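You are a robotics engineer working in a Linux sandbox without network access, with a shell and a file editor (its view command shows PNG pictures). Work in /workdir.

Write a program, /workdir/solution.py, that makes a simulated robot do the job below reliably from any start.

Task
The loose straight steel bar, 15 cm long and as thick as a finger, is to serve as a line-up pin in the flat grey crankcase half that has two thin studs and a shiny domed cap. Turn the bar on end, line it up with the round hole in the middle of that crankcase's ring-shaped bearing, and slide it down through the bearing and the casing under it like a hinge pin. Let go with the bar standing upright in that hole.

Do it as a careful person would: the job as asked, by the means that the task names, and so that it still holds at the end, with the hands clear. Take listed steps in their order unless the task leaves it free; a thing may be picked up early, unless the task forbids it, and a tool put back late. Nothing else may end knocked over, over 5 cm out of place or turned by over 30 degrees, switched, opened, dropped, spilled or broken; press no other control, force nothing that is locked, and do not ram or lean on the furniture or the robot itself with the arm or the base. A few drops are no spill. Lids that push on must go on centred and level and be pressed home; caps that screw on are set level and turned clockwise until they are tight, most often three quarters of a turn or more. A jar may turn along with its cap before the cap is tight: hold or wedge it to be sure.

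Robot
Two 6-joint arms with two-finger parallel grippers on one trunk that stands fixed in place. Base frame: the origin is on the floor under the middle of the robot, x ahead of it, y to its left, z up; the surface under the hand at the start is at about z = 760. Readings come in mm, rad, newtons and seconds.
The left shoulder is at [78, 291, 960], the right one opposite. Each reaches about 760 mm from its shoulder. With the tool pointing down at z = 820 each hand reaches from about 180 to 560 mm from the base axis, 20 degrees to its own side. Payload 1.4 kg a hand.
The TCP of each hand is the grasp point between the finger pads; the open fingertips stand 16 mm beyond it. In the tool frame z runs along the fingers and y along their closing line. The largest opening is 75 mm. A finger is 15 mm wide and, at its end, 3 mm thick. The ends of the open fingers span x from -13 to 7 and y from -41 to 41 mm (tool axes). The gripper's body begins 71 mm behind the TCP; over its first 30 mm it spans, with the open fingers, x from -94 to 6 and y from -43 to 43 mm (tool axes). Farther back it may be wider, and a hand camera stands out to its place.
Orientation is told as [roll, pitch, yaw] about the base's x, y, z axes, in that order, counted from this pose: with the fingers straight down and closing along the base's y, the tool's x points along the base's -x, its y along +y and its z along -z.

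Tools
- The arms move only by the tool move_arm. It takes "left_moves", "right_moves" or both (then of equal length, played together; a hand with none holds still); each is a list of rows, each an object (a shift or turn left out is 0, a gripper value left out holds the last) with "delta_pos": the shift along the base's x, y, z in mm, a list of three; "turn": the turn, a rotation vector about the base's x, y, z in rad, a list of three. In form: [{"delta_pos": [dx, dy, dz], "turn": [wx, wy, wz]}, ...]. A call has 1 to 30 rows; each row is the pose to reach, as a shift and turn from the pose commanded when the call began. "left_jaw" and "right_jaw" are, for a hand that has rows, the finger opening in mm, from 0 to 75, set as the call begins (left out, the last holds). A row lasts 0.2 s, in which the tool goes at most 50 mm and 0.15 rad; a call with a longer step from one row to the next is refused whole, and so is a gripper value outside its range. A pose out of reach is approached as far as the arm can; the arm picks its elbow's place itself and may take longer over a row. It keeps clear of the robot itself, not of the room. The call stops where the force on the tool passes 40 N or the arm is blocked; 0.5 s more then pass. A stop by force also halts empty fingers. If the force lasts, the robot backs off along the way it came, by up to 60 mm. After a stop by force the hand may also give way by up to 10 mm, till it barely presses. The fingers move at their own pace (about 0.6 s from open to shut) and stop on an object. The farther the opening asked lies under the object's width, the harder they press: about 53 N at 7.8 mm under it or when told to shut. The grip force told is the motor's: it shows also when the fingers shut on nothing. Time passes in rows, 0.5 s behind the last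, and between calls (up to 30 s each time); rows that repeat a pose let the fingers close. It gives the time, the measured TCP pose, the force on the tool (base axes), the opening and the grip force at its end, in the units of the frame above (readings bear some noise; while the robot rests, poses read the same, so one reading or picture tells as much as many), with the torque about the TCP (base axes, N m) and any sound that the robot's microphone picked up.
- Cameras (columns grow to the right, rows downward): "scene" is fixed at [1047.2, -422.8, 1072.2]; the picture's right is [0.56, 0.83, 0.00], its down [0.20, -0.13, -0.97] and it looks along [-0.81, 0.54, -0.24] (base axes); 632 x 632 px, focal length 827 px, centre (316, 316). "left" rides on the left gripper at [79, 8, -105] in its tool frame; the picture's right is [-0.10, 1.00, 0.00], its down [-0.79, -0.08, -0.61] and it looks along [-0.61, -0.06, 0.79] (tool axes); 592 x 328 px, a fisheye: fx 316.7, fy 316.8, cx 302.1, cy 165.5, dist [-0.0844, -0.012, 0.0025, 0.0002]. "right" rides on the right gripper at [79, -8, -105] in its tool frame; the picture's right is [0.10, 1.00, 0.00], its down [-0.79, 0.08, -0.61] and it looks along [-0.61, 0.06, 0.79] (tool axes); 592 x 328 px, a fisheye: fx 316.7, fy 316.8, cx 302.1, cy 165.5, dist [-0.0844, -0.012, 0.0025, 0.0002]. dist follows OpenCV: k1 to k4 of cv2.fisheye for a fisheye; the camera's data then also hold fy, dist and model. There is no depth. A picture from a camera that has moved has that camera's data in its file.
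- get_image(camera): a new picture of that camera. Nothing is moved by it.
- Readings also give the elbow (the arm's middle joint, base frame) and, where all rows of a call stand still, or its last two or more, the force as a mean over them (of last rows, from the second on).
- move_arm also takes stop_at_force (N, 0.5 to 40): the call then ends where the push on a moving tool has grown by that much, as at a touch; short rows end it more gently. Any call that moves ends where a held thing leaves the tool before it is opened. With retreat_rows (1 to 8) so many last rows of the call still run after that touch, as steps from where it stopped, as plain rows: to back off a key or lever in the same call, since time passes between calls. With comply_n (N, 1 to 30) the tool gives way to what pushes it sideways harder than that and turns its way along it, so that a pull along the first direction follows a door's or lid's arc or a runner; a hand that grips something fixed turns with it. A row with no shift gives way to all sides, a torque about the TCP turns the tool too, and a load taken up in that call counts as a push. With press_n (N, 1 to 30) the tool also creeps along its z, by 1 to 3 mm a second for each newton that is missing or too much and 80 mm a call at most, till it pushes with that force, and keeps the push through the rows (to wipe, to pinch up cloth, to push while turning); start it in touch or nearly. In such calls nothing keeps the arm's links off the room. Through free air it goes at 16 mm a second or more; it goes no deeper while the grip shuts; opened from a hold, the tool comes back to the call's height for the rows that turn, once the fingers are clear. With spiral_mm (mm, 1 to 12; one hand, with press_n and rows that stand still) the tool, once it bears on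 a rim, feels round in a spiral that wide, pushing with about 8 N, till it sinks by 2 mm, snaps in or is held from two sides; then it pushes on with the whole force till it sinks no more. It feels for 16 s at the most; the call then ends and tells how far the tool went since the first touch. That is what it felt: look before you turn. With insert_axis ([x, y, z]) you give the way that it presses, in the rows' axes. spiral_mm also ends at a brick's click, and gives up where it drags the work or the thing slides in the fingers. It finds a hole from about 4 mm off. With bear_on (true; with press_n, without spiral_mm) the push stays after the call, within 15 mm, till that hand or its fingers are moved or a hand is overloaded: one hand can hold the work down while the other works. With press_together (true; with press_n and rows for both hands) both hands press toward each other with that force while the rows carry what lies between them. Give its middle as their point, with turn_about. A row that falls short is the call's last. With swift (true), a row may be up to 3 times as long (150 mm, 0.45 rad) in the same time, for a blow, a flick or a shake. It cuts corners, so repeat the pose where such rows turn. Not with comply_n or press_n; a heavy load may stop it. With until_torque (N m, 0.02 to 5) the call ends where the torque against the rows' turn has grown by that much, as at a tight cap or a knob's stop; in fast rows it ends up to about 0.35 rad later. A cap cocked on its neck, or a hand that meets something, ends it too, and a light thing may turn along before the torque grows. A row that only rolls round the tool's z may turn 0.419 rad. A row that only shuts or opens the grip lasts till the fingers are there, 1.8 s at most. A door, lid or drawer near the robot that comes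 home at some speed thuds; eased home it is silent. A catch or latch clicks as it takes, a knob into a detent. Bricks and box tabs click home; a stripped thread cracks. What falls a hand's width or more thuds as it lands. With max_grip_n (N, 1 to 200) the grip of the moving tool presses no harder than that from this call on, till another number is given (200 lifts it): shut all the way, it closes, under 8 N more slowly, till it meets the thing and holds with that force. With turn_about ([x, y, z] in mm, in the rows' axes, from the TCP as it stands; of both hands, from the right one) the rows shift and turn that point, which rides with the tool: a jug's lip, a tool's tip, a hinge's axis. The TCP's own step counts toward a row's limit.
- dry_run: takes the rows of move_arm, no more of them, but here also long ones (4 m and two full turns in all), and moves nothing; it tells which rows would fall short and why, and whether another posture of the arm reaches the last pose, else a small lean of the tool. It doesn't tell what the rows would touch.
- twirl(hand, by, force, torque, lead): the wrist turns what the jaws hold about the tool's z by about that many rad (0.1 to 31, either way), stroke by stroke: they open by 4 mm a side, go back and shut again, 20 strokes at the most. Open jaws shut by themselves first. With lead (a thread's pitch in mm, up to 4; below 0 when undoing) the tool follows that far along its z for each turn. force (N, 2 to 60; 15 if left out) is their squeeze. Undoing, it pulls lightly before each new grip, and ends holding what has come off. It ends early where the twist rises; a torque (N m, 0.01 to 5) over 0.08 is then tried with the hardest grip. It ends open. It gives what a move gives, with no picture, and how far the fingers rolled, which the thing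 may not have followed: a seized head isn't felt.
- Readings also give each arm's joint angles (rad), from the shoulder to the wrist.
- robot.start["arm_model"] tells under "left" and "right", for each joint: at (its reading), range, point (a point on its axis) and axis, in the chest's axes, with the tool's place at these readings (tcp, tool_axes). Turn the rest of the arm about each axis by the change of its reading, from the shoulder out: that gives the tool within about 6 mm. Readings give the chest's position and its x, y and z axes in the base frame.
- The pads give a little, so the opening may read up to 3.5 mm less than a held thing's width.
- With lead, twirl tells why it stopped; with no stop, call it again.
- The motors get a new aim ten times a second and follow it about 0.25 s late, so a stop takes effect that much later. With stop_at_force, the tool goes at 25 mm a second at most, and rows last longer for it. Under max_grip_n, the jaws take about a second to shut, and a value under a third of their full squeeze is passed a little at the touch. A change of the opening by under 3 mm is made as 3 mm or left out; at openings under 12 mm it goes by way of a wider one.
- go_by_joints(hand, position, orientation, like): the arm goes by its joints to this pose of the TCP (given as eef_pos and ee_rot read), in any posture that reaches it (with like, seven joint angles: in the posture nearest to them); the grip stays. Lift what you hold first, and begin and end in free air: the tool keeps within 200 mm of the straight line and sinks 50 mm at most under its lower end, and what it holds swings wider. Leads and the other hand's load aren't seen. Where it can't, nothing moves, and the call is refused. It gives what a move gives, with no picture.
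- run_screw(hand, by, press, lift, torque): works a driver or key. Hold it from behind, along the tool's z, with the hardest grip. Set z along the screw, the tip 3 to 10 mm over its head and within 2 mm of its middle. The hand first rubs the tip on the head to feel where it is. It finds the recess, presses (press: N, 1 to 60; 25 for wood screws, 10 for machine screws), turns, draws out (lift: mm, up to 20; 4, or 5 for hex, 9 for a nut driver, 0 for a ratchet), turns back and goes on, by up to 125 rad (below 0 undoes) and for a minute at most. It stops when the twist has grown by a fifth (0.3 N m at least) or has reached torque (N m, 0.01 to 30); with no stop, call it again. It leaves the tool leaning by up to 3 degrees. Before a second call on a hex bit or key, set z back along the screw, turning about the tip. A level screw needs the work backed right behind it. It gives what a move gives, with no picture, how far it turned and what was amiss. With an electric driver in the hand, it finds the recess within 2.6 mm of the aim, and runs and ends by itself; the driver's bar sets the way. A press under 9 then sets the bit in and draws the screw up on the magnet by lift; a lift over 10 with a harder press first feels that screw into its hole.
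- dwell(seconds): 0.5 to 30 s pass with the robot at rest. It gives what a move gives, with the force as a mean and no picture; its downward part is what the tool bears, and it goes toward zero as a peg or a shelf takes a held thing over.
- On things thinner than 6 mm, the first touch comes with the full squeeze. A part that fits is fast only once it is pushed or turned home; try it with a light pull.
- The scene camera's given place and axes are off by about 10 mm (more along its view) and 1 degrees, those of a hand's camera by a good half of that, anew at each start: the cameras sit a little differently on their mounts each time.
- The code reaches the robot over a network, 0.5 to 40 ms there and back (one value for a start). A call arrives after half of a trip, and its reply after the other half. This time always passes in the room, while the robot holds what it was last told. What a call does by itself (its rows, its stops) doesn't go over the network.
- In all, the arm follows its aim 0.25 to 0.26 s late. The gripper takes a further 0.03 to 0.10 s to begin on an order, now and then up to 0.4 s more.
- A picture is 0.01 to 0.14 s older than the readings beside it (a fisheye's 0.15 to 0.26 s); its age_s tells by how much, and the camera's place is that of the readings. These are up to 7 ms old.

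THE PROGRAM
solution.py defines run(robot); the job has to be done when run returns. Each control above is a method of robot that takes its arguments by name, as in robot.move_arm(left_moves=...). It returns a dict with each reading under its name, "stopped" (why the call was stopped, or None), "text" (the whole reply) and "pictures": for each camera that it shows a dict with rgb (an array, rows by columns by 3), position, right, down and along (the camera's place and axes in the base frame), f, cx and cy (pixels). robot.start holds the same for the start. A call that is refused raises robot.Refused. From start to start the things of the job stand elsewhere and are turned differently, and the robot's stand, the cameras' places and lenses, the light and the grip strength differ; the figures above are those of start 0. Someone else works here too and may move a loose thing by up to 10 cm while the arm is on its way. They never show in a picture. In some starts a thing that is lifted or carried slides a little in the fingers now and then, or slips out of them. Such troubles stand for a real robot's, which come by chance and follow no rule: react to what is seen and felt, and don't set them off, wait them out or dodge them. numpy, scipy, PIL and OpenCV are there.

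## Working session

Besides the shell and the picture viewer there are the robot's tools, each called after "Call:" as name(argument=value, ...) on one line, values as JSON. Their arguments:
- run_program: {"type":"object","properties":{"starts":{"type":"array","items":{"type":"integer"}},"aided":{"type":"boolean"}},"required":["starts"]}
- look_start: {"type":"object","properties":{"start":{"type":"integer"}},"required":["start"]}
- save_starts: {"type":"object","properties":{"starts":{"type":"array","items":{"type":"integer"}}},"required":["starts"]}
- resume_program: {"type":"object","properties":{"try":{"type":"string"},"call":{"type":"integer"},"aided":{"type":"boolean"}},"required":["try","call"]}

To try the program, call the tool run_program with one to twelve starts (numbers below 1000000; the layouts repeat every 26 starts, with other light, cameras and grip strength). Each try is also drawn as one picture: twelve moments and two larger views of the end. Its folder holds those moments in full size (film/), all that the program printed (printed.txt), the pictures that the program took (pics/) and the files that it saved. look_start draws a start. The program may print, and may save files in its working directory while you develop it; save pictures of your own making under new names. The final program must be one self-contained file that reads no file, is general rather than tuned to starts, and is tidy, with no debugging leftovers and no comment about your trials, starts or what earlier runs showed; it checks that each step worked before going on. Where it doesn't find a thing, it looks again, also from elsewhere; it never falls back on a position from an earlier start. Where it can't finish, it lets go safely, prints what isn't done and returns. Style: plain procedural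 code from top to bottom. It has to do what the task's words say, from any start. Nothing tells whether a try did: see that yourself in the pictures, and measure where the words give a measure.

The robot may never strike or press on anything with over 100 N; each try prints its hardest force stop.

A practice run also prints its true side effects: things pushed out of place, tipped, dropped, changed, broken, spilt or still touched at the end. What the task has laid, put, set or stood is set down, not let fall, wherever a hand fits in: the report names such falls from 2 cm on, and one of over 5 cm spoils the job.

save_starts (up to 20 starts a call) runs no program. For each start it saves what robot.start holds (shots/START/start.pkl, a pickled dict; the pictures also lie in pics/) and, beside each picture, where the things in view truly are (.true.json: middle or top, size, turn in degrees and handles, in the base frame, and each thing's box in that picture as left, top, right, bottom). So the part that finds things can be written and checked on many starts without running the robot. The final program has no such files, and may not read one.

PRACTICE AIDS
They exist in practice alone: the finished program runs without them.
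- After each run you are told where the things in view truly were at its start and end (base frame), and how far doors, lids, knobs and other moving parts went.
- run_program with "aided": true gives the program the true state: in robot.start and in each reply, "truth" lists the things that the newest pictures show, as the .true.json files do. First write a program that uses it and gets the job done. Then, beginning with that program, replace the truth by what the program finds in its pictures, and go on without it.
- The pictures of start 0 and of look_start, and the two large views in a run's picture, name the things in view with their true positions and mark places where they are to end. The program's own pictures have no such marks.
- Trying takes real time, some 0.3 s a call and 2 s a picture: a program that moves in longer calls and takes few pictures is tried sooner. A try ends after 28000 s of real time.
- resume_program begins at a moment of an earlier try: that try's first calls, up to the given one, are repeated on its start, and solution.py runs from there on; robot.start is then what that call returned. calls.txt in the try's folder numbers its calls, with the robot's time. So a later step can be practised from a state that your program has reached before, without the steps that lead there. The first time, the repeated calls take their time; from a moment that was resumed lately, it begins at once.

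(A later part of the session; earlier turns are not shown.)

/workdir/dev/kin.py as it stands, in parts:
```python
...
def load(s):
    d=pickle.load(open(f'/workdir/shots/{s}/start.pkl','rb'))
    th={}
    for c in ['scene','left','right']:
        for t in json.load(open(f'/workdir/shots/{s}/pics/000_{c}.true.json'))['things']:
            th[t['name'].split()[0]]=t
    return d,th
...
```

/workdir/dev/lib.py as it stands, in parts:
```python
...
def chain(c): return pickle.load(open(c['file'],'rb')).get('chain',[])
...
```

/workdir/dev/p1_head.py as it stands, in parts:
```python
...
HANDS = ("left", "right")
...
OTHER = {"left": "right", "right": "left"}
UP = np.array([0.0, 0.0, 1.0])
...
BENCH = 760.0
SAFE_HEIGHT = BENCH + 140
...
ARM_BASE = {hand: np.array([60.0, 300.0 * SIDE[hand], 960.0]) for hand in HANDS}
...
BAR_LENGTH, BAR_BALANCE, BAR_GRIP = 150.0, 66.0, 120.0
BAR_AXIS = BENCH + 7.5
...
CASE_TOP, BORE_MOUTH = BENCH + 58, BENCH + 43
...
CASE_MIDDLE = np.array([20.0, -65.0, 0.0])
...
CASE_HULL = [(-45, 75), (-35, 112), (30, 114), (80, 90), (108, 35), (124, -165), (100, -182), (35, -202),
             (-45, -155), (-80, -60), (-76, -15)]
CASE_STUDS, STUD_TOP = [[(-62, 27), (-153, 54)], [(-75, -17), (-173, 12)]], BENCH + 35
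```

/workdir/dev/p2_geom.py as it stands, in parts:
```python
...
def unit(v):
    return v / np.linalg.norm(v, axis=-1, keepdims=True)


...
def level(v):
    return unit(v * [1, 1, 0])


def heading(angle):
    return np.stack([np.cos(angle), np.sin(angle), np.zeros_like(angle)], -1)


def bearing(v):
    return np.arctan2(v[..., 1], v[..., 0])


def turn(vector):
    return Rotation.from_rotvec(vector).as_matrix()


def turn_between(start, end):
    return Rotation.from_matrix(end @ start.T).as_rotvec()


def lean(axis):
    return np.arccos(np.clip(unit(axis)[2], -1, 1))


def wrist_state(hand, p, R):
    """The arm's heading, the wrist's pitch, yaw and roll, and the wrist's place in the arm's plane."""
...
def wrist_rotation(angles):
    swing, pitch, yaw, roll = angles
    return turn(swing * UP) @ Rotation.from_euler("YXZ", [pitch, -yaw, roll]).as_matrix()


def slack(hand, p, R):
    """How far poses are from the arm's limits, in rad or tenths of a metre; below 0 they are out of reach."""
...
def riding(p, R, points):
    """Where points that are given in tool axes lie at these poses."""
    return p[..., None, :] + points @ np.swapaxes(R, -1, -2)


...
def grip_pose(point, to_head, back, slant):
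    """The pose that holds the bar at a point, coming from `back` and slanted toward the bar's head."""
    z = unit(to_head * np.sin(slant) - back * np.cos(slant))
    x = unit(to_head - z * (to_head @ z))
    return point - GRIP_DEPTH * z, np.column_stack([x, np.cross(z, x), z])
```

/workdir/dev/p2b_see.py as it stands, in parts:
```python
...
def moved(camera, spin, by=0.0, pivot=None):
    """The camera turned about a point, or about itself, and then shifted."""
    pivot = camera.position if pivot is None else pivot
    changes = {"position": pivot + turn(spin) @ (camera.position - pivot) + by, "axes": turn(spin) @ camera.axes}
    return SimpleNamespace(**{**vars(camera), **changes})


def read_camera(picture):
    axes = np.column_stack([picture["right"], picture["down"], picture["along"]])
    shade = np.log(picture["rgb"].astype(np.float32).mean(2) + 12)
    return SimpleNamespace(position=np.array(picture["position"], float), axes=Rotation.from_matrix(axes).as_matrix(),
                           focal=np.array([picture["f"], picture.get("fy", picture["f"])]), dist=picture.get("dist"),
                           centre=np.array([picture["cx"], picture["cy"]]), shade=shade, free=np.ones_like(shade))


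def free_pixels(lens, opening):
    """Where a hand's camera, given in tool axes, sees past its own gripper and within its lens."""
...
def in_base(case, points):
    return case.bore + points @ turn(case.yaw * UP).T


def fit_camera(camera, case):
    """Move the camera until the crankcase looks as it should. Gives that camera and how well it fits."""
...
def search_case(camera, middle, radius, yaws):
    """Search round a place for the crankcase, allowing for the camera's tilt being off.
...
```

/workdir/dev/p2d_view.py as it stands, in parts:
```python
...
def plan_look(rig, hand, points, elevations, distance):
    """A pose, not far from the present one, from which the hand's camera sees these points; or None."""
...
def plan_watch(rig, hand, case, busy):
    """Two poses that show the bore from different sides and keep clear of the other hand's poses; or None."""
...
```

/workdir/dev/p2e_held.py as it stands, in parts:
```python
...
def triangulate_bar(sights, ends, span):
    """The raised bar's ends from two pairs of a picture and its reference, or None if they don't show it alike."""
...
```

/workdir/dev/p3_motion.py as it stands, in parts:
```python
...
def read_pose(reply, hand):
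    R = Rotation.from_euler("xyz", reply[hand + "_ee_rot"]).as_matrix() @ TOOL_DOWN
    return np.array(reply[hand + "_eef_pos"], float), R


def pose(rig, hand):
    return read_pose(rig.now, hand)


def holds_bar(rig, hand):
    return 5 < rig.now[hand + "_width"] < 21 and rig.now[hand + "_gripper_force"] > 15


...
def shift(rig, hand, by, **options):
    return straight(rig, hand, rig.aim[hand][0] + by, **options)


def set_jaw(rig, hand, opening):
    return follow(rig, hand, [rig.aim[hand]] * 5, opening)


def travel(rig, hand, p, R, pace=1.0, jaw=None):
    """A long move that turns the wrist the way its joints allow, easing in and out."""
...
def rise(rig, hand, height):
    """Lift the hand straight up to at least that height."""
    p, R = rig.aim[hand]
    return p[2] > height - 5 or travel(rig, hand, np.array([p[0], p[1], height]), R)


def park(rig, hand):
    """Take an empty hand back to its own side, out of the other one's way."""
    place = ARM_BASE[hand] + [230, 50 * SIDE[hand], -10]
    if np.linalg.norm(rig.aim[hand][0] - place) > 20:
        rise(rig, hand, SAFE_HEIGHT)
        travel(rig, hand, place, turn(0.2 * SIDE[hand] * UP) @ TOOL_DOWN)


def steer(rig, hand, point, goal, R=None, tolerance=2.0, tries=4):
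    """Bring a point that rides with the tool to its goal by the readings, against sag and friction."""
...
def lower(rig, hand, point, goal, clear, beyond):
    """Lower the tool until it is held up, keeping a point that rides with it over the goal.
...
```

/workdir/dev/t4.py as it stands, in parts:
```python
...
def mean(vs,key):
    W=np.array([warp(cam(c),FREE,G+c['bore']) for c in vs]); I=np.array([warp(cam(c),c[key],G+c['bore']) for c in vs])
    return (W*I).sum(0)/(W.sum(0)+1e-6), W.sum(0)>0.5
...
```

```bash
cd /workdir/dev; cat > p4_find.py <<'E'


# ---------------------------------------------------------------- looking for things

def look(rig, hand):
    camera = read_camera(rig.robot.get_image(camera=hand)["pictures"][hand])
    camera.free = free_pixels(rig.lens[hand], rig.now[hand + "_width"])
    return camera


def look_at(rig, hand, points, elevations, distance):
    """Take a picture of these points from a pose that suits, or give None if there is no such pose."""
    view = plan_look(rig, hand, points, elevations, distance)
    if view is None:
        return None
    park(rig, OTHER[hand])
    rise(rig, hand, SAFE_HEIGHT)
    travel(rig, hand, *view, jaw=0)
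    return look(rig, hand)


def ring(middle, radius):
    return middle + radius * heading(np.radians(np.arange(0, 360, 45)))


def as_seen_by(camera, fitted, case):
    """The crankcase's place if a fitted camera truly stands and heads as `camera` does."""
    spin = turn_between(fitted.axes, camera.axes)[2]
    bore = camera.position + turn(spin * UP) @ (case.bore - fitted.position)
    return SimpleNamespace(bore=bore * [1, 1, 0] + BENCH * UP, yaw=case.yaw + spin)


def find_case(rig):
    """Look over the bench, part by part, until the crankcase is found."""
    for hand, x, y in CASE_SEARCH:
        middle = np.array([x, y, CASE_TOP])
        camera = look_at(rig, hand, ring(middle, 120), (48, 55), 430)
        if camera is not None:
            fitted, quality, case = search_case(camera, middle, 260, np.radians(np.arange(0, 360, 6)))
            if DEBUG: note('case', round(quality, 2), as_seen_by(camera, fitted, case))
            if quality > CASE_MATCH:
                return as_seen_by(camera, fitted, case)
    return None


def start_watch(rig, hand, case, views):
    """Take the reference pictures, each on arriving from the other view; None if the crankcase isn't there."""
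    rise(rig, hand, SAFE_HEIGHT)
    travel(rig, hand, *views[0], jaw=0)
    stands = []
    for view in views[::-1]:
        travel(rig, hand, *view)
        camera = look(rig, hand)
        fitted, quality, found = search_case(camera, in_base(case, CASE_MIDDLE), 80, case.yaw + np.radians(np.arange(-12, 13, 4)))
        fitted = moved(fitted, (case.yaw - found.yaw) * UP, case.bore - found.bore, found.bore)
        if DEBUG: note('ref', round(quality, 2), fitted.position - camera.position, np.degrees(turn_between(camera.axes, fitted.axes)))
        if quality < CASE_MATCH or np.linalg.norm(fitted.position - camera.position) > 60:
            return None
        error = turn_between(camera.axes, fitted.axes), fitted.position - camera.position
        stands.append(SimpleNamespace(view=view, error=error, reference=fitted))
    return SimpleNamespace(hand=hand, stands=stands)


def measure_bar(rig, watch, case, ends, span):
    """The raised bar's ends, measured against the crankcase from both views, or None."""
    watch.stands.reverse()
    sights = []
    for stand in watch.stands:
        if sights:
            travel(rig, watch.hand, *stand.view)
        camera, quality = fit_camera(moved(look(rig, watch.hand), *stand.error), case)
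        if DEBUG: note('fit', round(quality, 2))
        sights.append((camera, stand.reference))
    if DEBUG: dump('sights', sights=sights, ends=ends, span=span, case=case)
    return triangulate_bar(sights, ends, span)
E
cat > p4_aided.py <<'E'


def true_bar(rig):
    for cam in (None, 'scene', 'left', 'right'):
        T = rig.robot.truth if cam is None else rig.robot.r.get_image(camera=cam).get('truth')
        for t in T or []:
            if t['name'].startswith('ext'):
                return np.array(t['centre']) * [1, 1, 0] + BAR_AXIS * UP - np.outer([75, -75], heading(np.radians(t['yaw'])))
_rng = np.random.default_rng()
def inspect(rig, middle, angle):
    hand = 'left' if middle[1] > -20 else 'right'
    points = middle + np.outer([-125, -60, 0, 60, 125], heading(angle))
    return look_at(rig, hand, points, (65, 75, 85), 240)
def find_bar(rig, case, last):
    if last is None:
        for hand, x, y in BAR_SEARCH[:3]:
            look_at(rig, hand, ring(np.array([x, y, BAR_AXIS]), 110), (62, 72), 400)
    else:
        look_at(rig, 'left' if last[1] > -20 else 'right', ring(last, 110), (62, 72), 400)
    bar = true_bar(rig)
    inspect(rig, bar.mean(0) + np.r_[_rng.normal(0, 12, 2), 0], bearing(bar[0] - bar[1]) + _rng.normal(0, 0.05))
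    return true_bar(rig)
def track_bar(rig, hand, bar):
    look(rig, hand); new = true_bar(rig)
    return new if np.abs(new - bar).max() < 30 else None
E
cat >> p1_head.py <<'E'
CASE_MATCH = 0.42

# Where to look, and with which hand.
CASE_SEARCH = [("right", 650, -110), ("left", 650, 60), ("right", 560, -260), ("left", 560, 220), ("right", 500, -60)]
BAR_SEARCH = [("left", 400, 110), ("left", 480, 220), ("left", 360, 0)]

# Heights of the bar's head over the bench on its way into the bore, and of the hand over a grip.
CARRY, POISE, HOVER = 95.0, 68.0, 55.0
OPENING = 55.0
E
cat > p5_task.py <<'E'


# ---------------------------------------------------------------- planning the grips

def pick_pose(bar, grip):
    """The pose that takes the lying bar `station` mm from its head, tipped about the bar by `tip`."""
    axis = level(bar[0] - bar[1])
    point = (bar[0] - grip.station * axis) * [1, 1, 0] + BAR_AXIS * UP
    return grip_pose(point, grip.facing * axis, turn(axis * grip.tip) @ UP, grip.slant)


def pin_pose(hand, case, slant, height):
    """The pose that holds the bar upright over the bore, its head `height` over the bench."""
    point = case.bore + (BAR_GRIP + height) * UP
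    return grip_pose(point, -UP, level(ARM_BASE[hand] - case.bore), slant)


def plan_watch_of(rig, hand, case, slant):
    """The other hand's two views while this hand sets the bar into the bore."""
    p, R = pin_pose(hand, case, slant, 0)
    back = level(ARM_BASE[hand] - case.bore)
    return plan_watch(rig, OTHER[hand], case, [(p + up * UP + out * back, R) for up in (0, 50, CARRY) for out in (0, 100, 200)])


def stud_distance(case, points):
    """The level distance of points from the nearer stud."""
    local = ((points - case.bore) @ turn(case.yaw * UP))[..., :2]
    studs = np.linspace(*np.swapaxes(CASE_STUDS, 0, 1), 20).reshape(-1, 2)
    return np.linalg.norm(local[..., None, :] - studs, axis=-1).min(-1) - 4


def clearance(case, points):
    """The least distance of points from the crankcase and its studs when they come down from above."""
    local = (points - case.bore) @ turn(case.yaw * UP)
    body = [-cv2.pointPolygonTest(np.float32(CASE_HULL), (x, y), True) for x, y, _ in local.tolist()]
    return min(np.maximum(body, points[:, 2] - CASE_TOP).min(), np.maximum(stud_distance(case, points), points[:, 2] - STUD_TOP).min())


def pick_slack(case, bar, grip):
    """How far a grip on the lying bar is from the arm's limits and from the crankcase, as `slack` tells it."""
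    p, R = pick_pose(bar, grip)
    fingers = [[x, side * (grip.opening / 2 + y), z] for side in (-1, 0, 1) for x, y, z in ((0, 3, 16), (-25, 18, -25), (-94, 15, -71))]
    reach = slack(grip.hand, p + np.outer([0, HOVER], UP), np.array([R, R])).min()
    return reach, clearance(case, riding(p, R, np.array(fingers))) / 100


def pin_options(rig, case):
    """The hands and slants with which the bar can be set into the bore, each with its slack."""
    options = []
    for hand in HANDS:
        if plan_watch_of(rig, hand, case, np.radians(17)):
            for slant in np.radians([20, 14]):
                room = min(slack(hand, *pin_pose(hand, case, slant, height)) for height in (0, CARRY))
                if room > 0.08:
                    options.append((hand, slant, room))
    return options


def plan_pin_grip(case, options, bar, tips=(0, -0.12, 0.12)):
    """The best grip on the lying bar that also serves to set it into the bore."""
    grips = []
    for (hand, slant, room), tip in product(options, tips):
        grip = SimpleNamespace(hand=hand, station=BAR_GRIP, facing=1, slant=slant, tip=tip, opening=OPENING)
        reach, clear = pick_slack(case, bar, grip)
        grip.merit = min(room, reach, clear - 0.1, 0.25) - 0.4 * abs(tip) - 0.3 * abs(slant - np.radians(20))
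        grips.append(grip)
    return max(grips, key=lambda grip: grip.merit)


def plan_relay(case, options, bar):
    """A grip near the bar's balance point, and where to lay the bar so that it can be taken for the bore."""
    grips = []
    for hand, facing, station, slant, tip, opening in product(HANDS, (1, -1), (BAR_BALANCE, 45, 95), (0, -0.2, 0.2, -0.4),
                                                               (0, -0.2, 0.2), (OPENING, 36)):
        grip = SimpleNamespace(hand=hand, station=station, facing=facing, slant=slant, tip=tip, opening=opening)
        reach, clear = pick_slack(case, bar, grip)
        grip.merit = (min(reach, 0.15) + 1.5 * min(clear, 0.2) - 0.15 * abs(slant) - 0.3 * abs(tip)
                      - abs(station - BAR_BALANCE) / 400 - (OPENING - opening) / 200)
        if reach > 0:
            grips.append(grip)
    grips = sorted(grips, key=lambda grip: -grip.merit)[:16]
    middle = bar.mean(0)
    nearest = min(middle[0], case.bore[0] - 330)
    spots = []
    for x, y, angle in product(np.arange(35, 160, 40), np.arange(-100, 261, 40), np.radians(np.arange(0, 360, 20))):
        spot = [max(nearest + x, 330), y, BAR_AXIS] + np.outer([0.5, -0.5], heading(angle)) * BAR_LENGTH
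        if spot[:, 0].min() > nearest and clearance(case, np.linspace(*spot, 5)) > 45:
            merit = plan_pin_grip(case, options, spot, tips=(0,)).merit
            if merit > 0.08:
                spots.append((merit - np.linalg.norm(spot.mean(0) - middle) / 2000, spot))
    best = (-np.inf, None, None)
    for (merit, spot), grip in product(sorted(spots, key=lambda each: -each[0])[:150], grips):
        if merit + grip.merit > best[0] and min(pick_slack(case, spot, grip)) > 0.04:
            best = (merit + grip.merit, grip, spot)
    return best[1:]


# ---------------------------------------------------------------- the steps of the job

def take(rig, case, grip, bar):
    """Come over the bar, look at it again, set the fingertips on the bench round it and lift it.

    Gives the bar's ends where it lay, or None if the hand has come away without it.
    """
    hand = grip.hand
    park(rig, OTHER[hand])
    p, R = pick_pose(bar, grip)
    rise(rig, hand, SAFE_HEIGHT)
    if not travel(rig, hand, p + 120 * UP, R, jaw=OPENING):
        return None
    for _ in range(4):
        if not travel(rig, hand, p + HOVER * UP, R):
            return None
        steer(rig, hand, np.zeros(3), p + HOVER * UP, tolerance=4, tries=1)
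        bar = track_bar(rig, hand, bar)
        if bar is None or pick_slack(case, bar, grip)[0] < -0.06:
            return None
        p, R = pick_pose(bar, grip)
        p_read, R_read = pose(rig, hand)
        if np.linalg.norm((p - p_read)[:2]) < 14 and np.linalg.norm(turn_between(R_read, R)) < 0.12:
            break
    else:
        return None
    if grip.opening < OPENING:
        set_jaw(rig, hand, grip.opening)
    steer(rig, hand, np.zeros(3), p + 28 * UP, R, tries=3)
    rest = lower(rig, hand, np.zeros(3), p, clear=10, beyond=22)
    if rest is not None and rest < 14:
        set_jaw(rig, hand, 0)
    if holds_bar(rig, hand):
        shift(rig, hand, 50 * UP, step=12)
    if holds_bar(rig, hand):
        return bar
    set_jaw(rig, hand, grip.opening)
    shift(rig, hand, 50 * UP)
    return None


def lay_down(rig, hand, p, R):
    """Lay the held bar on the bench with the hand at that pose, and let go."""
    a0, a1 = wrist_state(hand, *rig.aim[hand])[0], wrist_state(hand, p, R)[0]
    over = p + 38 * UP
    carried = travel(rig, hand, over, wrist_rotation(np.r_[a1[:3], a0[3]]), pace=0.8)
    if carried and holds_bar(rig, hand) and travel(rig, hand, over, R) and holds_bar(rig, hand):
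        lower(rig, hand, np.zeros(3), p, clear=10, beyond=22)
    set_jaw(rig, hand, 40)
    shift(rig, hand, 60 * UP)


def line_up(rig, watch, case, hand, held):
    """Hold the bar upright just over the bore; give its ends in tool axes as last measured, or None."""
    for _ in range(6):
        ends = measure_bar(rig, watch, case, riding(*pose(rig, hand), held), (0, 90))
        if not holds_bar(rig, hand):
            return None
        p, R = pose(rig, hand)
        if ends is not None:
            held = (ends - p) @ R
            off, tilt = np.linalg.norm((ends[0] - case.bore)[:2]), lean(ends[1] - ends[0])
            print(f"over the bore: {off:.1f} mm off its middle, leaning {np.degrees(tilt):.1f} degrees")
            upright = turn(np.cross(unit(ends[1] - ends[0]), UP)) @ R
            steer(rig, hand, held[0], case.bore + POISE * UP, upright)
            if off < 7 and tilt < 0.06 and ends[0, 2] < BENCH + POISE + 15:
                return held
    return None


def set_in_bore(rig, case, grip):
    """Turn the held bar on end, line it up, slide it down the bore and let go. Tell whether that was done."""
    hand = grip.hand
    p, R = pin_pose(hand, case, grip.slant, CARRY)
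    back = level(ARM_BASE[hand] - case.bore)
    held = (case.bore + np.outer([CARRY, CARRY + BAR_LENGTH], UP) - p) @ R
    for move in (lambda: rise(rig, hand, BENCH + 100), lambda: travel(rig, hand, p + 210 * back + 5 * UP, R, 0.8)):
        if not (move() and holds_bar(rig, hand)):
            return False
    watch = start_watch(rig, OTHER[hand], case, plan_watch_of(rig, hand, case, np.radians(17)))
    if watch is None or not (travel(rig, hand, p + 5 * UP, R, 0.6) and holds_bar(rig, hand)):
        return False
    for _ in range(3):
        held = line_up(rig, watch, case, hand, held)
        if held is None:
            return False
        rest = lower(rig, hand, held[0], case.bore, clear=8, beyond=14)
        print('rest', rest, np.degrees(lean(pose(rig, hand)[1] @ (held[1] - held[0]))))
        if not holds_bar(rig, hand):
            return False
        if rest is not None and abs(rest) < 10:
            break
        steer(rig, hand, held[0], case.bore + CARRY * UP)
    else:
        return False
    set_jaw(rig, hand, OPENING)
    shift(rig, hand, 80 * back + 35 * UP, step=15)
    park(rig, hand)
    ends = measure_bar(rig, watch, case, case.bore + np.outer([0, BAR_LENGTH], UP), (55, BAR_LENGTH))
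    print('final', None if ends is None else ends - case.bore)
    park(rig, watch.hand)
    return True


def start_rig(robot):
    """The program's record of the robot: last readings, commanded poses and the cameras in tool axes."""
    rig = SimpleNamespace(robot=robot, now=robot.start, aim={}, lens={})
    for hand in HANDS:
        p, R = rig.aim[hand] = read_pose(robot.start, hand)
        rig.lens[hand] = moved(read_camera(robot.start["pictures"][hand]), turn_between(R, np.eye(3)), -p, p)
    return rig


def run(robot):
    rig = start_rig(robot)
    case = find_case(rig)
    options = pin_options(rig, case)
    last = None
    for _ in range(8):
        bar = find_bar(rig, case, last)
        last = bar.mean(0)
        grip = plan_pin_grip(case, options, bar)
        note(grip)
        if grip.merit > 0.03:
            bar = take(rig, case, grip, bar)
            if bar is not None:
                if not set_in_bore(rig, case, grip):
                    print('FAILED')
                return
        else:
            grip, spot = plan_relay(case, options, bar)
            note(grip, spot)
            if take(rig, case, grip, bar) is not None:
                lay_down(rig, grip.hand, *pick_pose(spot, grip))
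                last = spot.mean(0)
E
cat > tail.py <<'E'


import pickle as _pickle, time as _time, sys as _sys, traceback as _tb
np.set_printoptions(precision=2, suppress=True, linewidth=170)
DEBUG = True
P = dict(s=0.03, b=1.0, f=0.6, c=9, hi=0.35, ho=0.25, m=0.6)
_log = []
_spy = []
def note(*a):
    _log.append(' '.join(str(x) for x in a).replace('\n', ''))
    open('log.txt', 'a').write(_log[-1] + '\n')
_print = print
def print(*a):
    note('>>', *a); _print(*a)
def dump(name, **kw):
    _pickle.dump({**kw, 'truth': _spy[0].truth, 'last': {k: v for k, v in _spy[0].last.items() if k != 'pictures'}}, open(f'{name}_{_spy[0].n:02d}.pkl', 'wb'))
_run = run
class _Spy:
    def __init__(s, robot):
        s.r = robot; s.start = robot.start; s.Refused = robot.Refused; s.n = 0; s.calls = 0; s.last = robot.start; s.truth = None
    def move_arm(s, **kw):
        r = s.last = s.r.move_arm(**kw); s.calls += 1
        for h in HANDS:
            if h + '_moves' in kw:
                m = kw[h + '_moves']
                odd = [l[:200] for l in r['text'].split('\n') if 'sound' in l or 'short' in l or 'heard' in l]
                note(f"  | {s.calls} {r['t']:.1f} {h[0]} {len(m)} d{np.round(m[-1]['delta_pos'],1).tolist()} {np.degrees(np.linalg.norm(m[-1]['turn'])):.1f} p{r[h+'_eef_pos']} F{r[h+'_ft_force']} w{r[h+'_width']} {r[h+'_gripper_force']}", r['stopped'] or '', odd or '')
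                if odd or r['stopped']: _print('!', s.calls, r['t'], r['stopped'] or '', odd or '')
        return r
    def get_image(s, camera):
        r = s.r.get_image(camera=camera); s.n += 1; s.calls += 1; s.truth = r.get('truth')
        f = _sys._getframe(); chain = []
        while f: chain.append(f.f_code.co_name); f = f.f_back
        _pickle.dump({'reply': r, 'last': {k: v for k, v in s.last.items() if k != 'pictures'}, 'cam': camera, 'chain': chain}, open(f'shot_{s.n:02d}_{camera}.pkl', 'wb'))
        t = [t for t in r.get('truth') or [] if t['name'].startswith('ext')]
        note(f'  # shot {s.n} {camera} {chain[2:5]}', [(x['centre'], x['yaw'], x['tilt'], x['foot_top_z']) for x in t])
        return r
    def __getattr__(s, k): return getattr(s.r, k)
def run(robot):
    t = _time.process_time(); _spy[:] = [_Spy(robot)]
    _run(_spy[0])
    _print('cpu', round(_time.process_time() - t), 't', _spy[0].last['t'], 'pics', _spy[0].n)
E
cat > build.sh <<'E'
cd /workdir/dev
cat p1_head.py p2_geom.py p2b_see.py p2c_bar.py p2e_held.py p3_motion.py p2d_view.py p4_find.py $1 p5_task.py > all.py
cat all.py tail.py > ../solution.py
python3 -c "import ast;ast.parse(open('/workdir/solution.py').read())"
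E
sh build.sh p4_aided.py; cat > t21.py <<'E'
import time,kin
exec(open('/workdir/solution.py').read()); note=lambda *a:_print(*a)
d,th=kin.load(0); rig=start_rig(SimpleNamespace(start=d))
print(rig.lens['left'].position, rig.lens['left'].axes)
for h,x,y in CASE_SEARCH: plan_look(rig,h,ring(np.array([x,y,CASE_TOP]),120),(48,55),430)
for h,x,y in BAR_SEARCH: plan_look(rig,h,ring(np.array([x,y,BAR_AXIS]),110),(62,72),400)
for a in range(0,180,30): plan_look(rig,'left',np.array([300,120,767])+np.outer([-125,-60,0,60,125],heading(np.radians(a))),(65,75,85),240)
case=SimpleNamespace(bore=np.array([607,-57,760.]),yaw=0.); op=pin_options(rig,case); print(op)
bar=np.array([445,-75,767.5])-np.outer([75,-75],heading(np.radians(120)))
t=time.time(); print(plan_pin_grip(case,op,bar)); print(plan_relay(case,op,bar),time.time()-t)
E
python3 t21.py; rm -f log.txt
```

```text
>> [  79.75    8.42 -104.67] [[-0.1  -0.79 -0.61]
 [ 1.   -0.08 -0.06]
 [ 0.   -0.61  0.79]]
[  79.75    8.42 -104.67] [[-0.1  -0.79 -0.61]
 [ 1.   -0.08 -0.06]
 [ 0.   -0.61  0.79]]
look right 45.12205669071391 0.74 [ 469.72  -44.44 1083.68]
look left 41.0 0.92 [ 473.17   17.35 1089.75]
look right 43.0 0.44 [ 372.69 -133.35 1055.2 ]
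look left 44.0 0.43 [ 362.38  109.26 1053.83]
look right 44.91102314577124 0.51 [ 277.35  -20.63 1055.2 ]
look left 42.0 0.62 [ 350.02   33.3  1050.88]
look left 42.0 0.51 [ 405.73   98.04 1028.84]
look left 42.0 0.6 [ 216.82  -59.09 1021.85]
look left 43.01162633521314 1.15 [302.73 120.9  901.21]
look left 42.941821107167776 0.7 [308.05 132.27 900.43]
look left 43.01162633521314 0.58 [300.59 122.81 901.21]
look left 40.0 0.41 [294.79 105.55 900.7 ]
look left 39.35733730830886 0.66 [302.99 128.16 901.3 ]
look left 40.70626487409524 1.08 [296.61 140.22 900.01]
watch right [-151.05 -101.05] [40. 39.] [68.65 91.74] 1.24 [[41.0, 148.0, -49.0, -111.0], [9.0, 176.0, 8.0, -111.0]]
watch left [121.87  66.87] [45.61 49.04] [69.43 83.88] 0.83 [[-30.0, 93.0, -17.0, 108.0], [-15.0, 126.0, -45.0, 95.0]]
>> [('left', np.float64(0.3490658503988659), np.float64(0.7179192173792114)), ('left', np.float64(0.24434609527920614), np.float64(0.8632332830567633)), ('right', np.float64(0.3490658503988659), np.float64(0.9209974643182961)), ('right', np.float64(0.24434609527920614), np.float64(0.7123250450195486))]
[('left', np.float64(0.3490658503988659), np.float64(0.7179192173792114)), ('left', np.float64(0.24434609527920614), np.float64(0.8632332830567633)), ('right', np.float64(0.3490658503988659), np.float64(0.9209974643182961)), ('right', np.float64(0.24434609527920614), np.float64(0.7123250450195486))]
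>> namespace(hand='right', station=120.0, facing=1, slant=np.float64(0.3490658503988659), tip=0, opening=55.0, merit=np.float64(-0.009839584570732168))
namespace(hand='right', station=120.0, facing=1, slant=np.float64(0.3490658503988659), tip=0, opening=55.0, merit=np.float64(-0.009839584570732168))
>> (namespace(hand='right', station=45, facing=-1, slant=-0.2, tip=0, opening=55.0, merit=0.36750000000000005), array([[ 378.98,  -26.14,  767.5 ],
       [ 405.02, -173.86,  767.5 ]])) 0.4715251922607422
(namespace(hand='right', station=45, facing=-1, slant=-0.2, tip=0, opening=55.0, merit=0.36750000000000005), array([[ 378.98,  -26.14,  767.5 ],
       [ 405.02, -173.86,  767.5 ]])) 0.4715251922607422
```

```bash
cd /workdir/dev; ls; wc -l p*.py tail.py; cat build.sh; cat p1_head.py p2_geom.py
```

```text
aided.py
all.py
base.py
bench.pkl
build.sh
cams.pkl
kin.py
left0.png
lib.py
meas.pkl
mkdata.py
p1_head.py
p2_geom.py
p2b_see.py
p2c_bar.py
p2d_view.py
p2e_held.py
p3_motion.py
p4_aided.py
p4_find.py
p5_task.py
scene0.png
scene1.png
sheet.py
t1.py
t10.py
t11.py
t12.py
t13.py
t14.py
t15.py
t16.py
t17.py
t18.py
t19.py
t2.py
t20.py
t21.py
t3.py
t4.py
t5.py
t6.py
t7.py
t8.py
t9.py
tail.py
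views.pkl
vis0.py
z.png
z2.png
   63 p1_head.py
   87 p2_geom.py
  143 p2b_see.py
   38 p2c_bar.py
   55 p2d_view.py
   59 p2e_held.py
  132 p3_motion.py
   25 p4_aided.py
   75 p4_find.py
  232 p5_task.py
   42 tail.py
  951 total
cd /workdir/dev
cat p1_head.py p2_geom.py p2b_see.py p2c_bar.py p2e_held.py p3_motion.py p2d_view.py p4_find.py $1 p5_task.py > all.py
cat all.py tail.py > ../solution.py
python3 -c "import ast;ast.parse(open('/workdir/solution.py').read())"
"""Stand the loose steel bar upright in the bearing bore of the crankcase half.

One hand takes the bar near its thin end, turns it head down and lowers it through
the bore until its flat head rests on the bench. The other hand's camera measures
the bar against the crankcase, since the arms' own readings are too coarse for that.
Lengths are in mm and angles in rad, in the base frame.
"""
from itertools import product
from types import SimpleNamespace

import cv2
import numpy as np
from scipy import ndimage, optimize
from scipy.spatial.transform import Rotation

HANDS = ("left", "right")
SIDE = {"left": 1, "right": -1}
OTHER = {"left": "right", "right": "left"}
UP = np.array([0.0, 0.0, 1.0])
TOOL_DOWN = np.diag([-1.0, 1.0, -1.0])
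BENCH = 760.0
SAFE_HEIGHT = BENCH + 140

# The arms: first axis, link lengths and the TCP as seen from the wrist centre.
ARM_BASE = {hand: np.array([60.0, 300.0 * SIDE[hand], 960.0]) for hand in HANDS}
SHOULDER, UPPER_ARM, FOREARM, FOREARM_KINK, WRIST_LINK = 20.0, 264.0, 252.3, 0.2402, 74.1
WRIST_TO_TCP = np.array([44.5, 0.0, 166.3])
# A hand as balls in tool axes: fingers, gripper body, wrist and camera, each with its radius.
HAND_BALLS = np.array([[-3, 0, 5, 15], [-20, 0, -40, 40], [-44, 0, -95, 65], [-44, 0, -166, 55], [79, 0, -105, 28]])

# The bar, measured from the flat face of its head.
BAR_LENGTH, BAR_BALANCE, BAR_GRIP = 150.0, 66.0, 120.0
BAR_AXIS = BENCH + 7.5
GRIP_DEPTH = 11.0

# The crankcase from above, about the middle of its bore: the flat top face and what is sunk into it.
CASE_TOP, BORE_MOUTH = BENCH + 58, BENCH + 43
CASE_FACE = [(-34, 57), (-10, 56), (12.5, 53), (25, 49), (44, 40), (60, 30), (73, 15), (87.5, -10), (91, -24),
             (105, -80), (109, -100), (114.5, -142), (108, -170), (101, -179), (84, -189), (60, -196),
             (42, -195), (26, -189), (-61, -98), (-66, -81), (-64, -59), (-74, -46), (-71, -12.5), (-49, -18),
             (-30, -10), (-27, 42.5), (-45, 42)]
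CASE_POCKETS = [[(12.5, -62), (50, -59), (65, -62.5), (81, -74), (92.5, -90), (100, -110), (103, -134),
                 (100, -161), (92.5, -171), (76, -181), (59, -188), (42.5, -189), (30, -184), (-49.5, -102.5),
                 (-55, -90), (-54, -78), (-47.5, -71), (-29, -65), (-7.5, -62)],
                [(-32, -42), (-32.5, -50), (-58, -62), (-57, -34)]]
CASE_RECESS, CASE_DOME = (-1.5, -0.3, 49.3), (-10, -105, 29)
CASE_STRAP = [(25.5, -69), (106, -149.5)]
CASE_BOLTS = [(33.4, 48.7), (-47.3, 50.2), (-24.6, -53.7), (-69.4, -31.7), (-71.6, -52.2), (91.6, -17.2),
              (103.6, -85.8), (25.5, -67.7), (36.8, -194), (1, -168.7)]
CASE_MIDDLE = np.array([20.0, -65.0, 0.0])
# Its outline near the bench, and the two studs that stand out of its side.
CASE_HULL = [(-45, 75), (-35, 112), (30, 114), (80, 90), (108, 35), (124, -165), (100, -182), (35, -202),
             (-45, -155), (-80, -60), (-76, -15)]
CASE_STUDS, STUD_TOP = [[(-62, 27), (-153, 54)], [(-75, -17), (-173, 12)]], BENCH + 35
CASE_MATCH = 0.42

# Where to look, and with which hand.
CASE_SEARCH = [("right", 650, -110), ("left", 650, 60), ("right", 560, -260), ("left", 560, 220), ("right", 500, -60)]
BAR_SEARCH = [("left", 400, 110), ("left", 480, 220), ("left", 360, 0)]

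# Heights of the bar's head over the bench on its way into the bore, and of the hand over a grip.
CARRY, POISE, HOVER = 95.0, 68.0, 55.0
OPENING = 55.0


# ---------------------------------------------------------------- geometry

def unit(v):
    return v / np.linalg.norm(v, axis=-1, keepdims=True)


def dot(a, b):
    return np.sum(a * b, -1)


def level(v):
    return unit(v * [1, 1, 0])


def heading(angle):
    return np.stack([np.cos(angle), np.sin(angle), np.zeros_like(angle)], -1)


def bearing(v):
    return np.arctan2(v[..., 1], v[..., 0])


def turn(vector):
    return Rotation.from_rotvec(vector).as_matrix()


def turn_between(start, end):
    return Rotation.from_matrix(end @ start.T).as_rotvec()


def lean(axis):
    return np.arccos(np.clip(unit(axis)[2], -1, 1))


def wrist_state(hand, p, R):
    """The arm's heading, the wrist's pitch, yaw and roll, and the wrist's place in the arm's plane."""
    centre = p - R @ WRIST_TO_TCP - ARM_BASE[hand]
    swing = bearing(centre)
    ahead, across = heading(swing), heading(swing + np.pi / 2)
    pitch = np.arctan2(dot(R[..., 2], ahead), R[..., 2, 2]) % (2 * np.pi)
    yaw = np.arcsin(np.clip(dot(R[..., 2], across), -1, 1))
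    roll = np.arctan2(dot(R[..., 0], across), dot(R[..., 1], across))
    out = dot(centre, ahead) - SHOULDER - WRIST_LINK * np.sin(pitch)
    return np.stack([swing, pitch, yaw, roll], -1), out, centre[..., 2] - WRIST_LINK * np.cos(pitch)


def wrist_rotation(angles):
    swing, pitch, yaw, roll = angles
    return turn(swing * UP) @ Rotation.from_euler("YXZ", [pitch, -yaw, roll]).as_matrix()


def slack(hand, p, R):
    """How far poses are from the arm's limits, in rad or tenths of a metre; below 0 they are out of reach."""
    angles, out, up = wrist_state(hand, p, R)
    span = np.hypot(out, up)
    bend = np.arccos(np.clip((span**2 - UPPER_ARM**2 - FOREARM**2) / (2 * UPPER_ARM * FOREARM), -1, 1))
    upper = np.arctan2(out, up) - np.arctan2(FOREARM * np.sin(bend), UPPER_ARM + FOREARM * np.cos(bend))
    flex = angles[..., 1] - upper - bend - FOREARM_KINK
    return np.min([(508 - span) / 100, (span - 170) / 100, 1.5 - abs(flex), 1.4 - abs(angles[..., 2]),
                   2.0 - abs(angles[..., 3])], 0)


def reachable(hand, p, R):
    """The pose with the fingers tipped outward as little as it takes to reach it."""
    tipped = turn(np.outer(np.arange(0, 0.6, 0.02), np.cross(level(p - ARM_BASE[hand]), UP))) @ R
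    return p, tipped[np.argmax(slack(hand, p, tipped) >= 0)]


def riding(p, R, points):
    """Where points that are given in tool axes lie at these poses."""
    return p[..., None, :] + points @ np.swapaxes(R, -1, -2)


def hand_gap(first, second):
    """The free space between one hand at each of some poses and the other hand at one pose."""
    balls, others = riding(*first, HAND_BALLS[:, :3]), riding(*second, HAND_BALLS[:, :3])
    gaps = np.linalg.norm(balls[..., None, :] - others, axis=-1) - HAND_BALLS[:, 3, None] - HAND_BALLS[:, 3]
    return gaps.min((-1, -2))


def grip_pose(point, to_head, back, slant):
    """The pose that holds the bar at a point, coming from `back` and slanted toward the bar's head."""
    z = unit(to_head * np.sin(slant) - back * np.cos(slant))
    x = unit(to_head - z * (to_head @ z))
    return point - GRIP_DEPTH * z, np.column_stack([x, np.cross(z, x), z])
```

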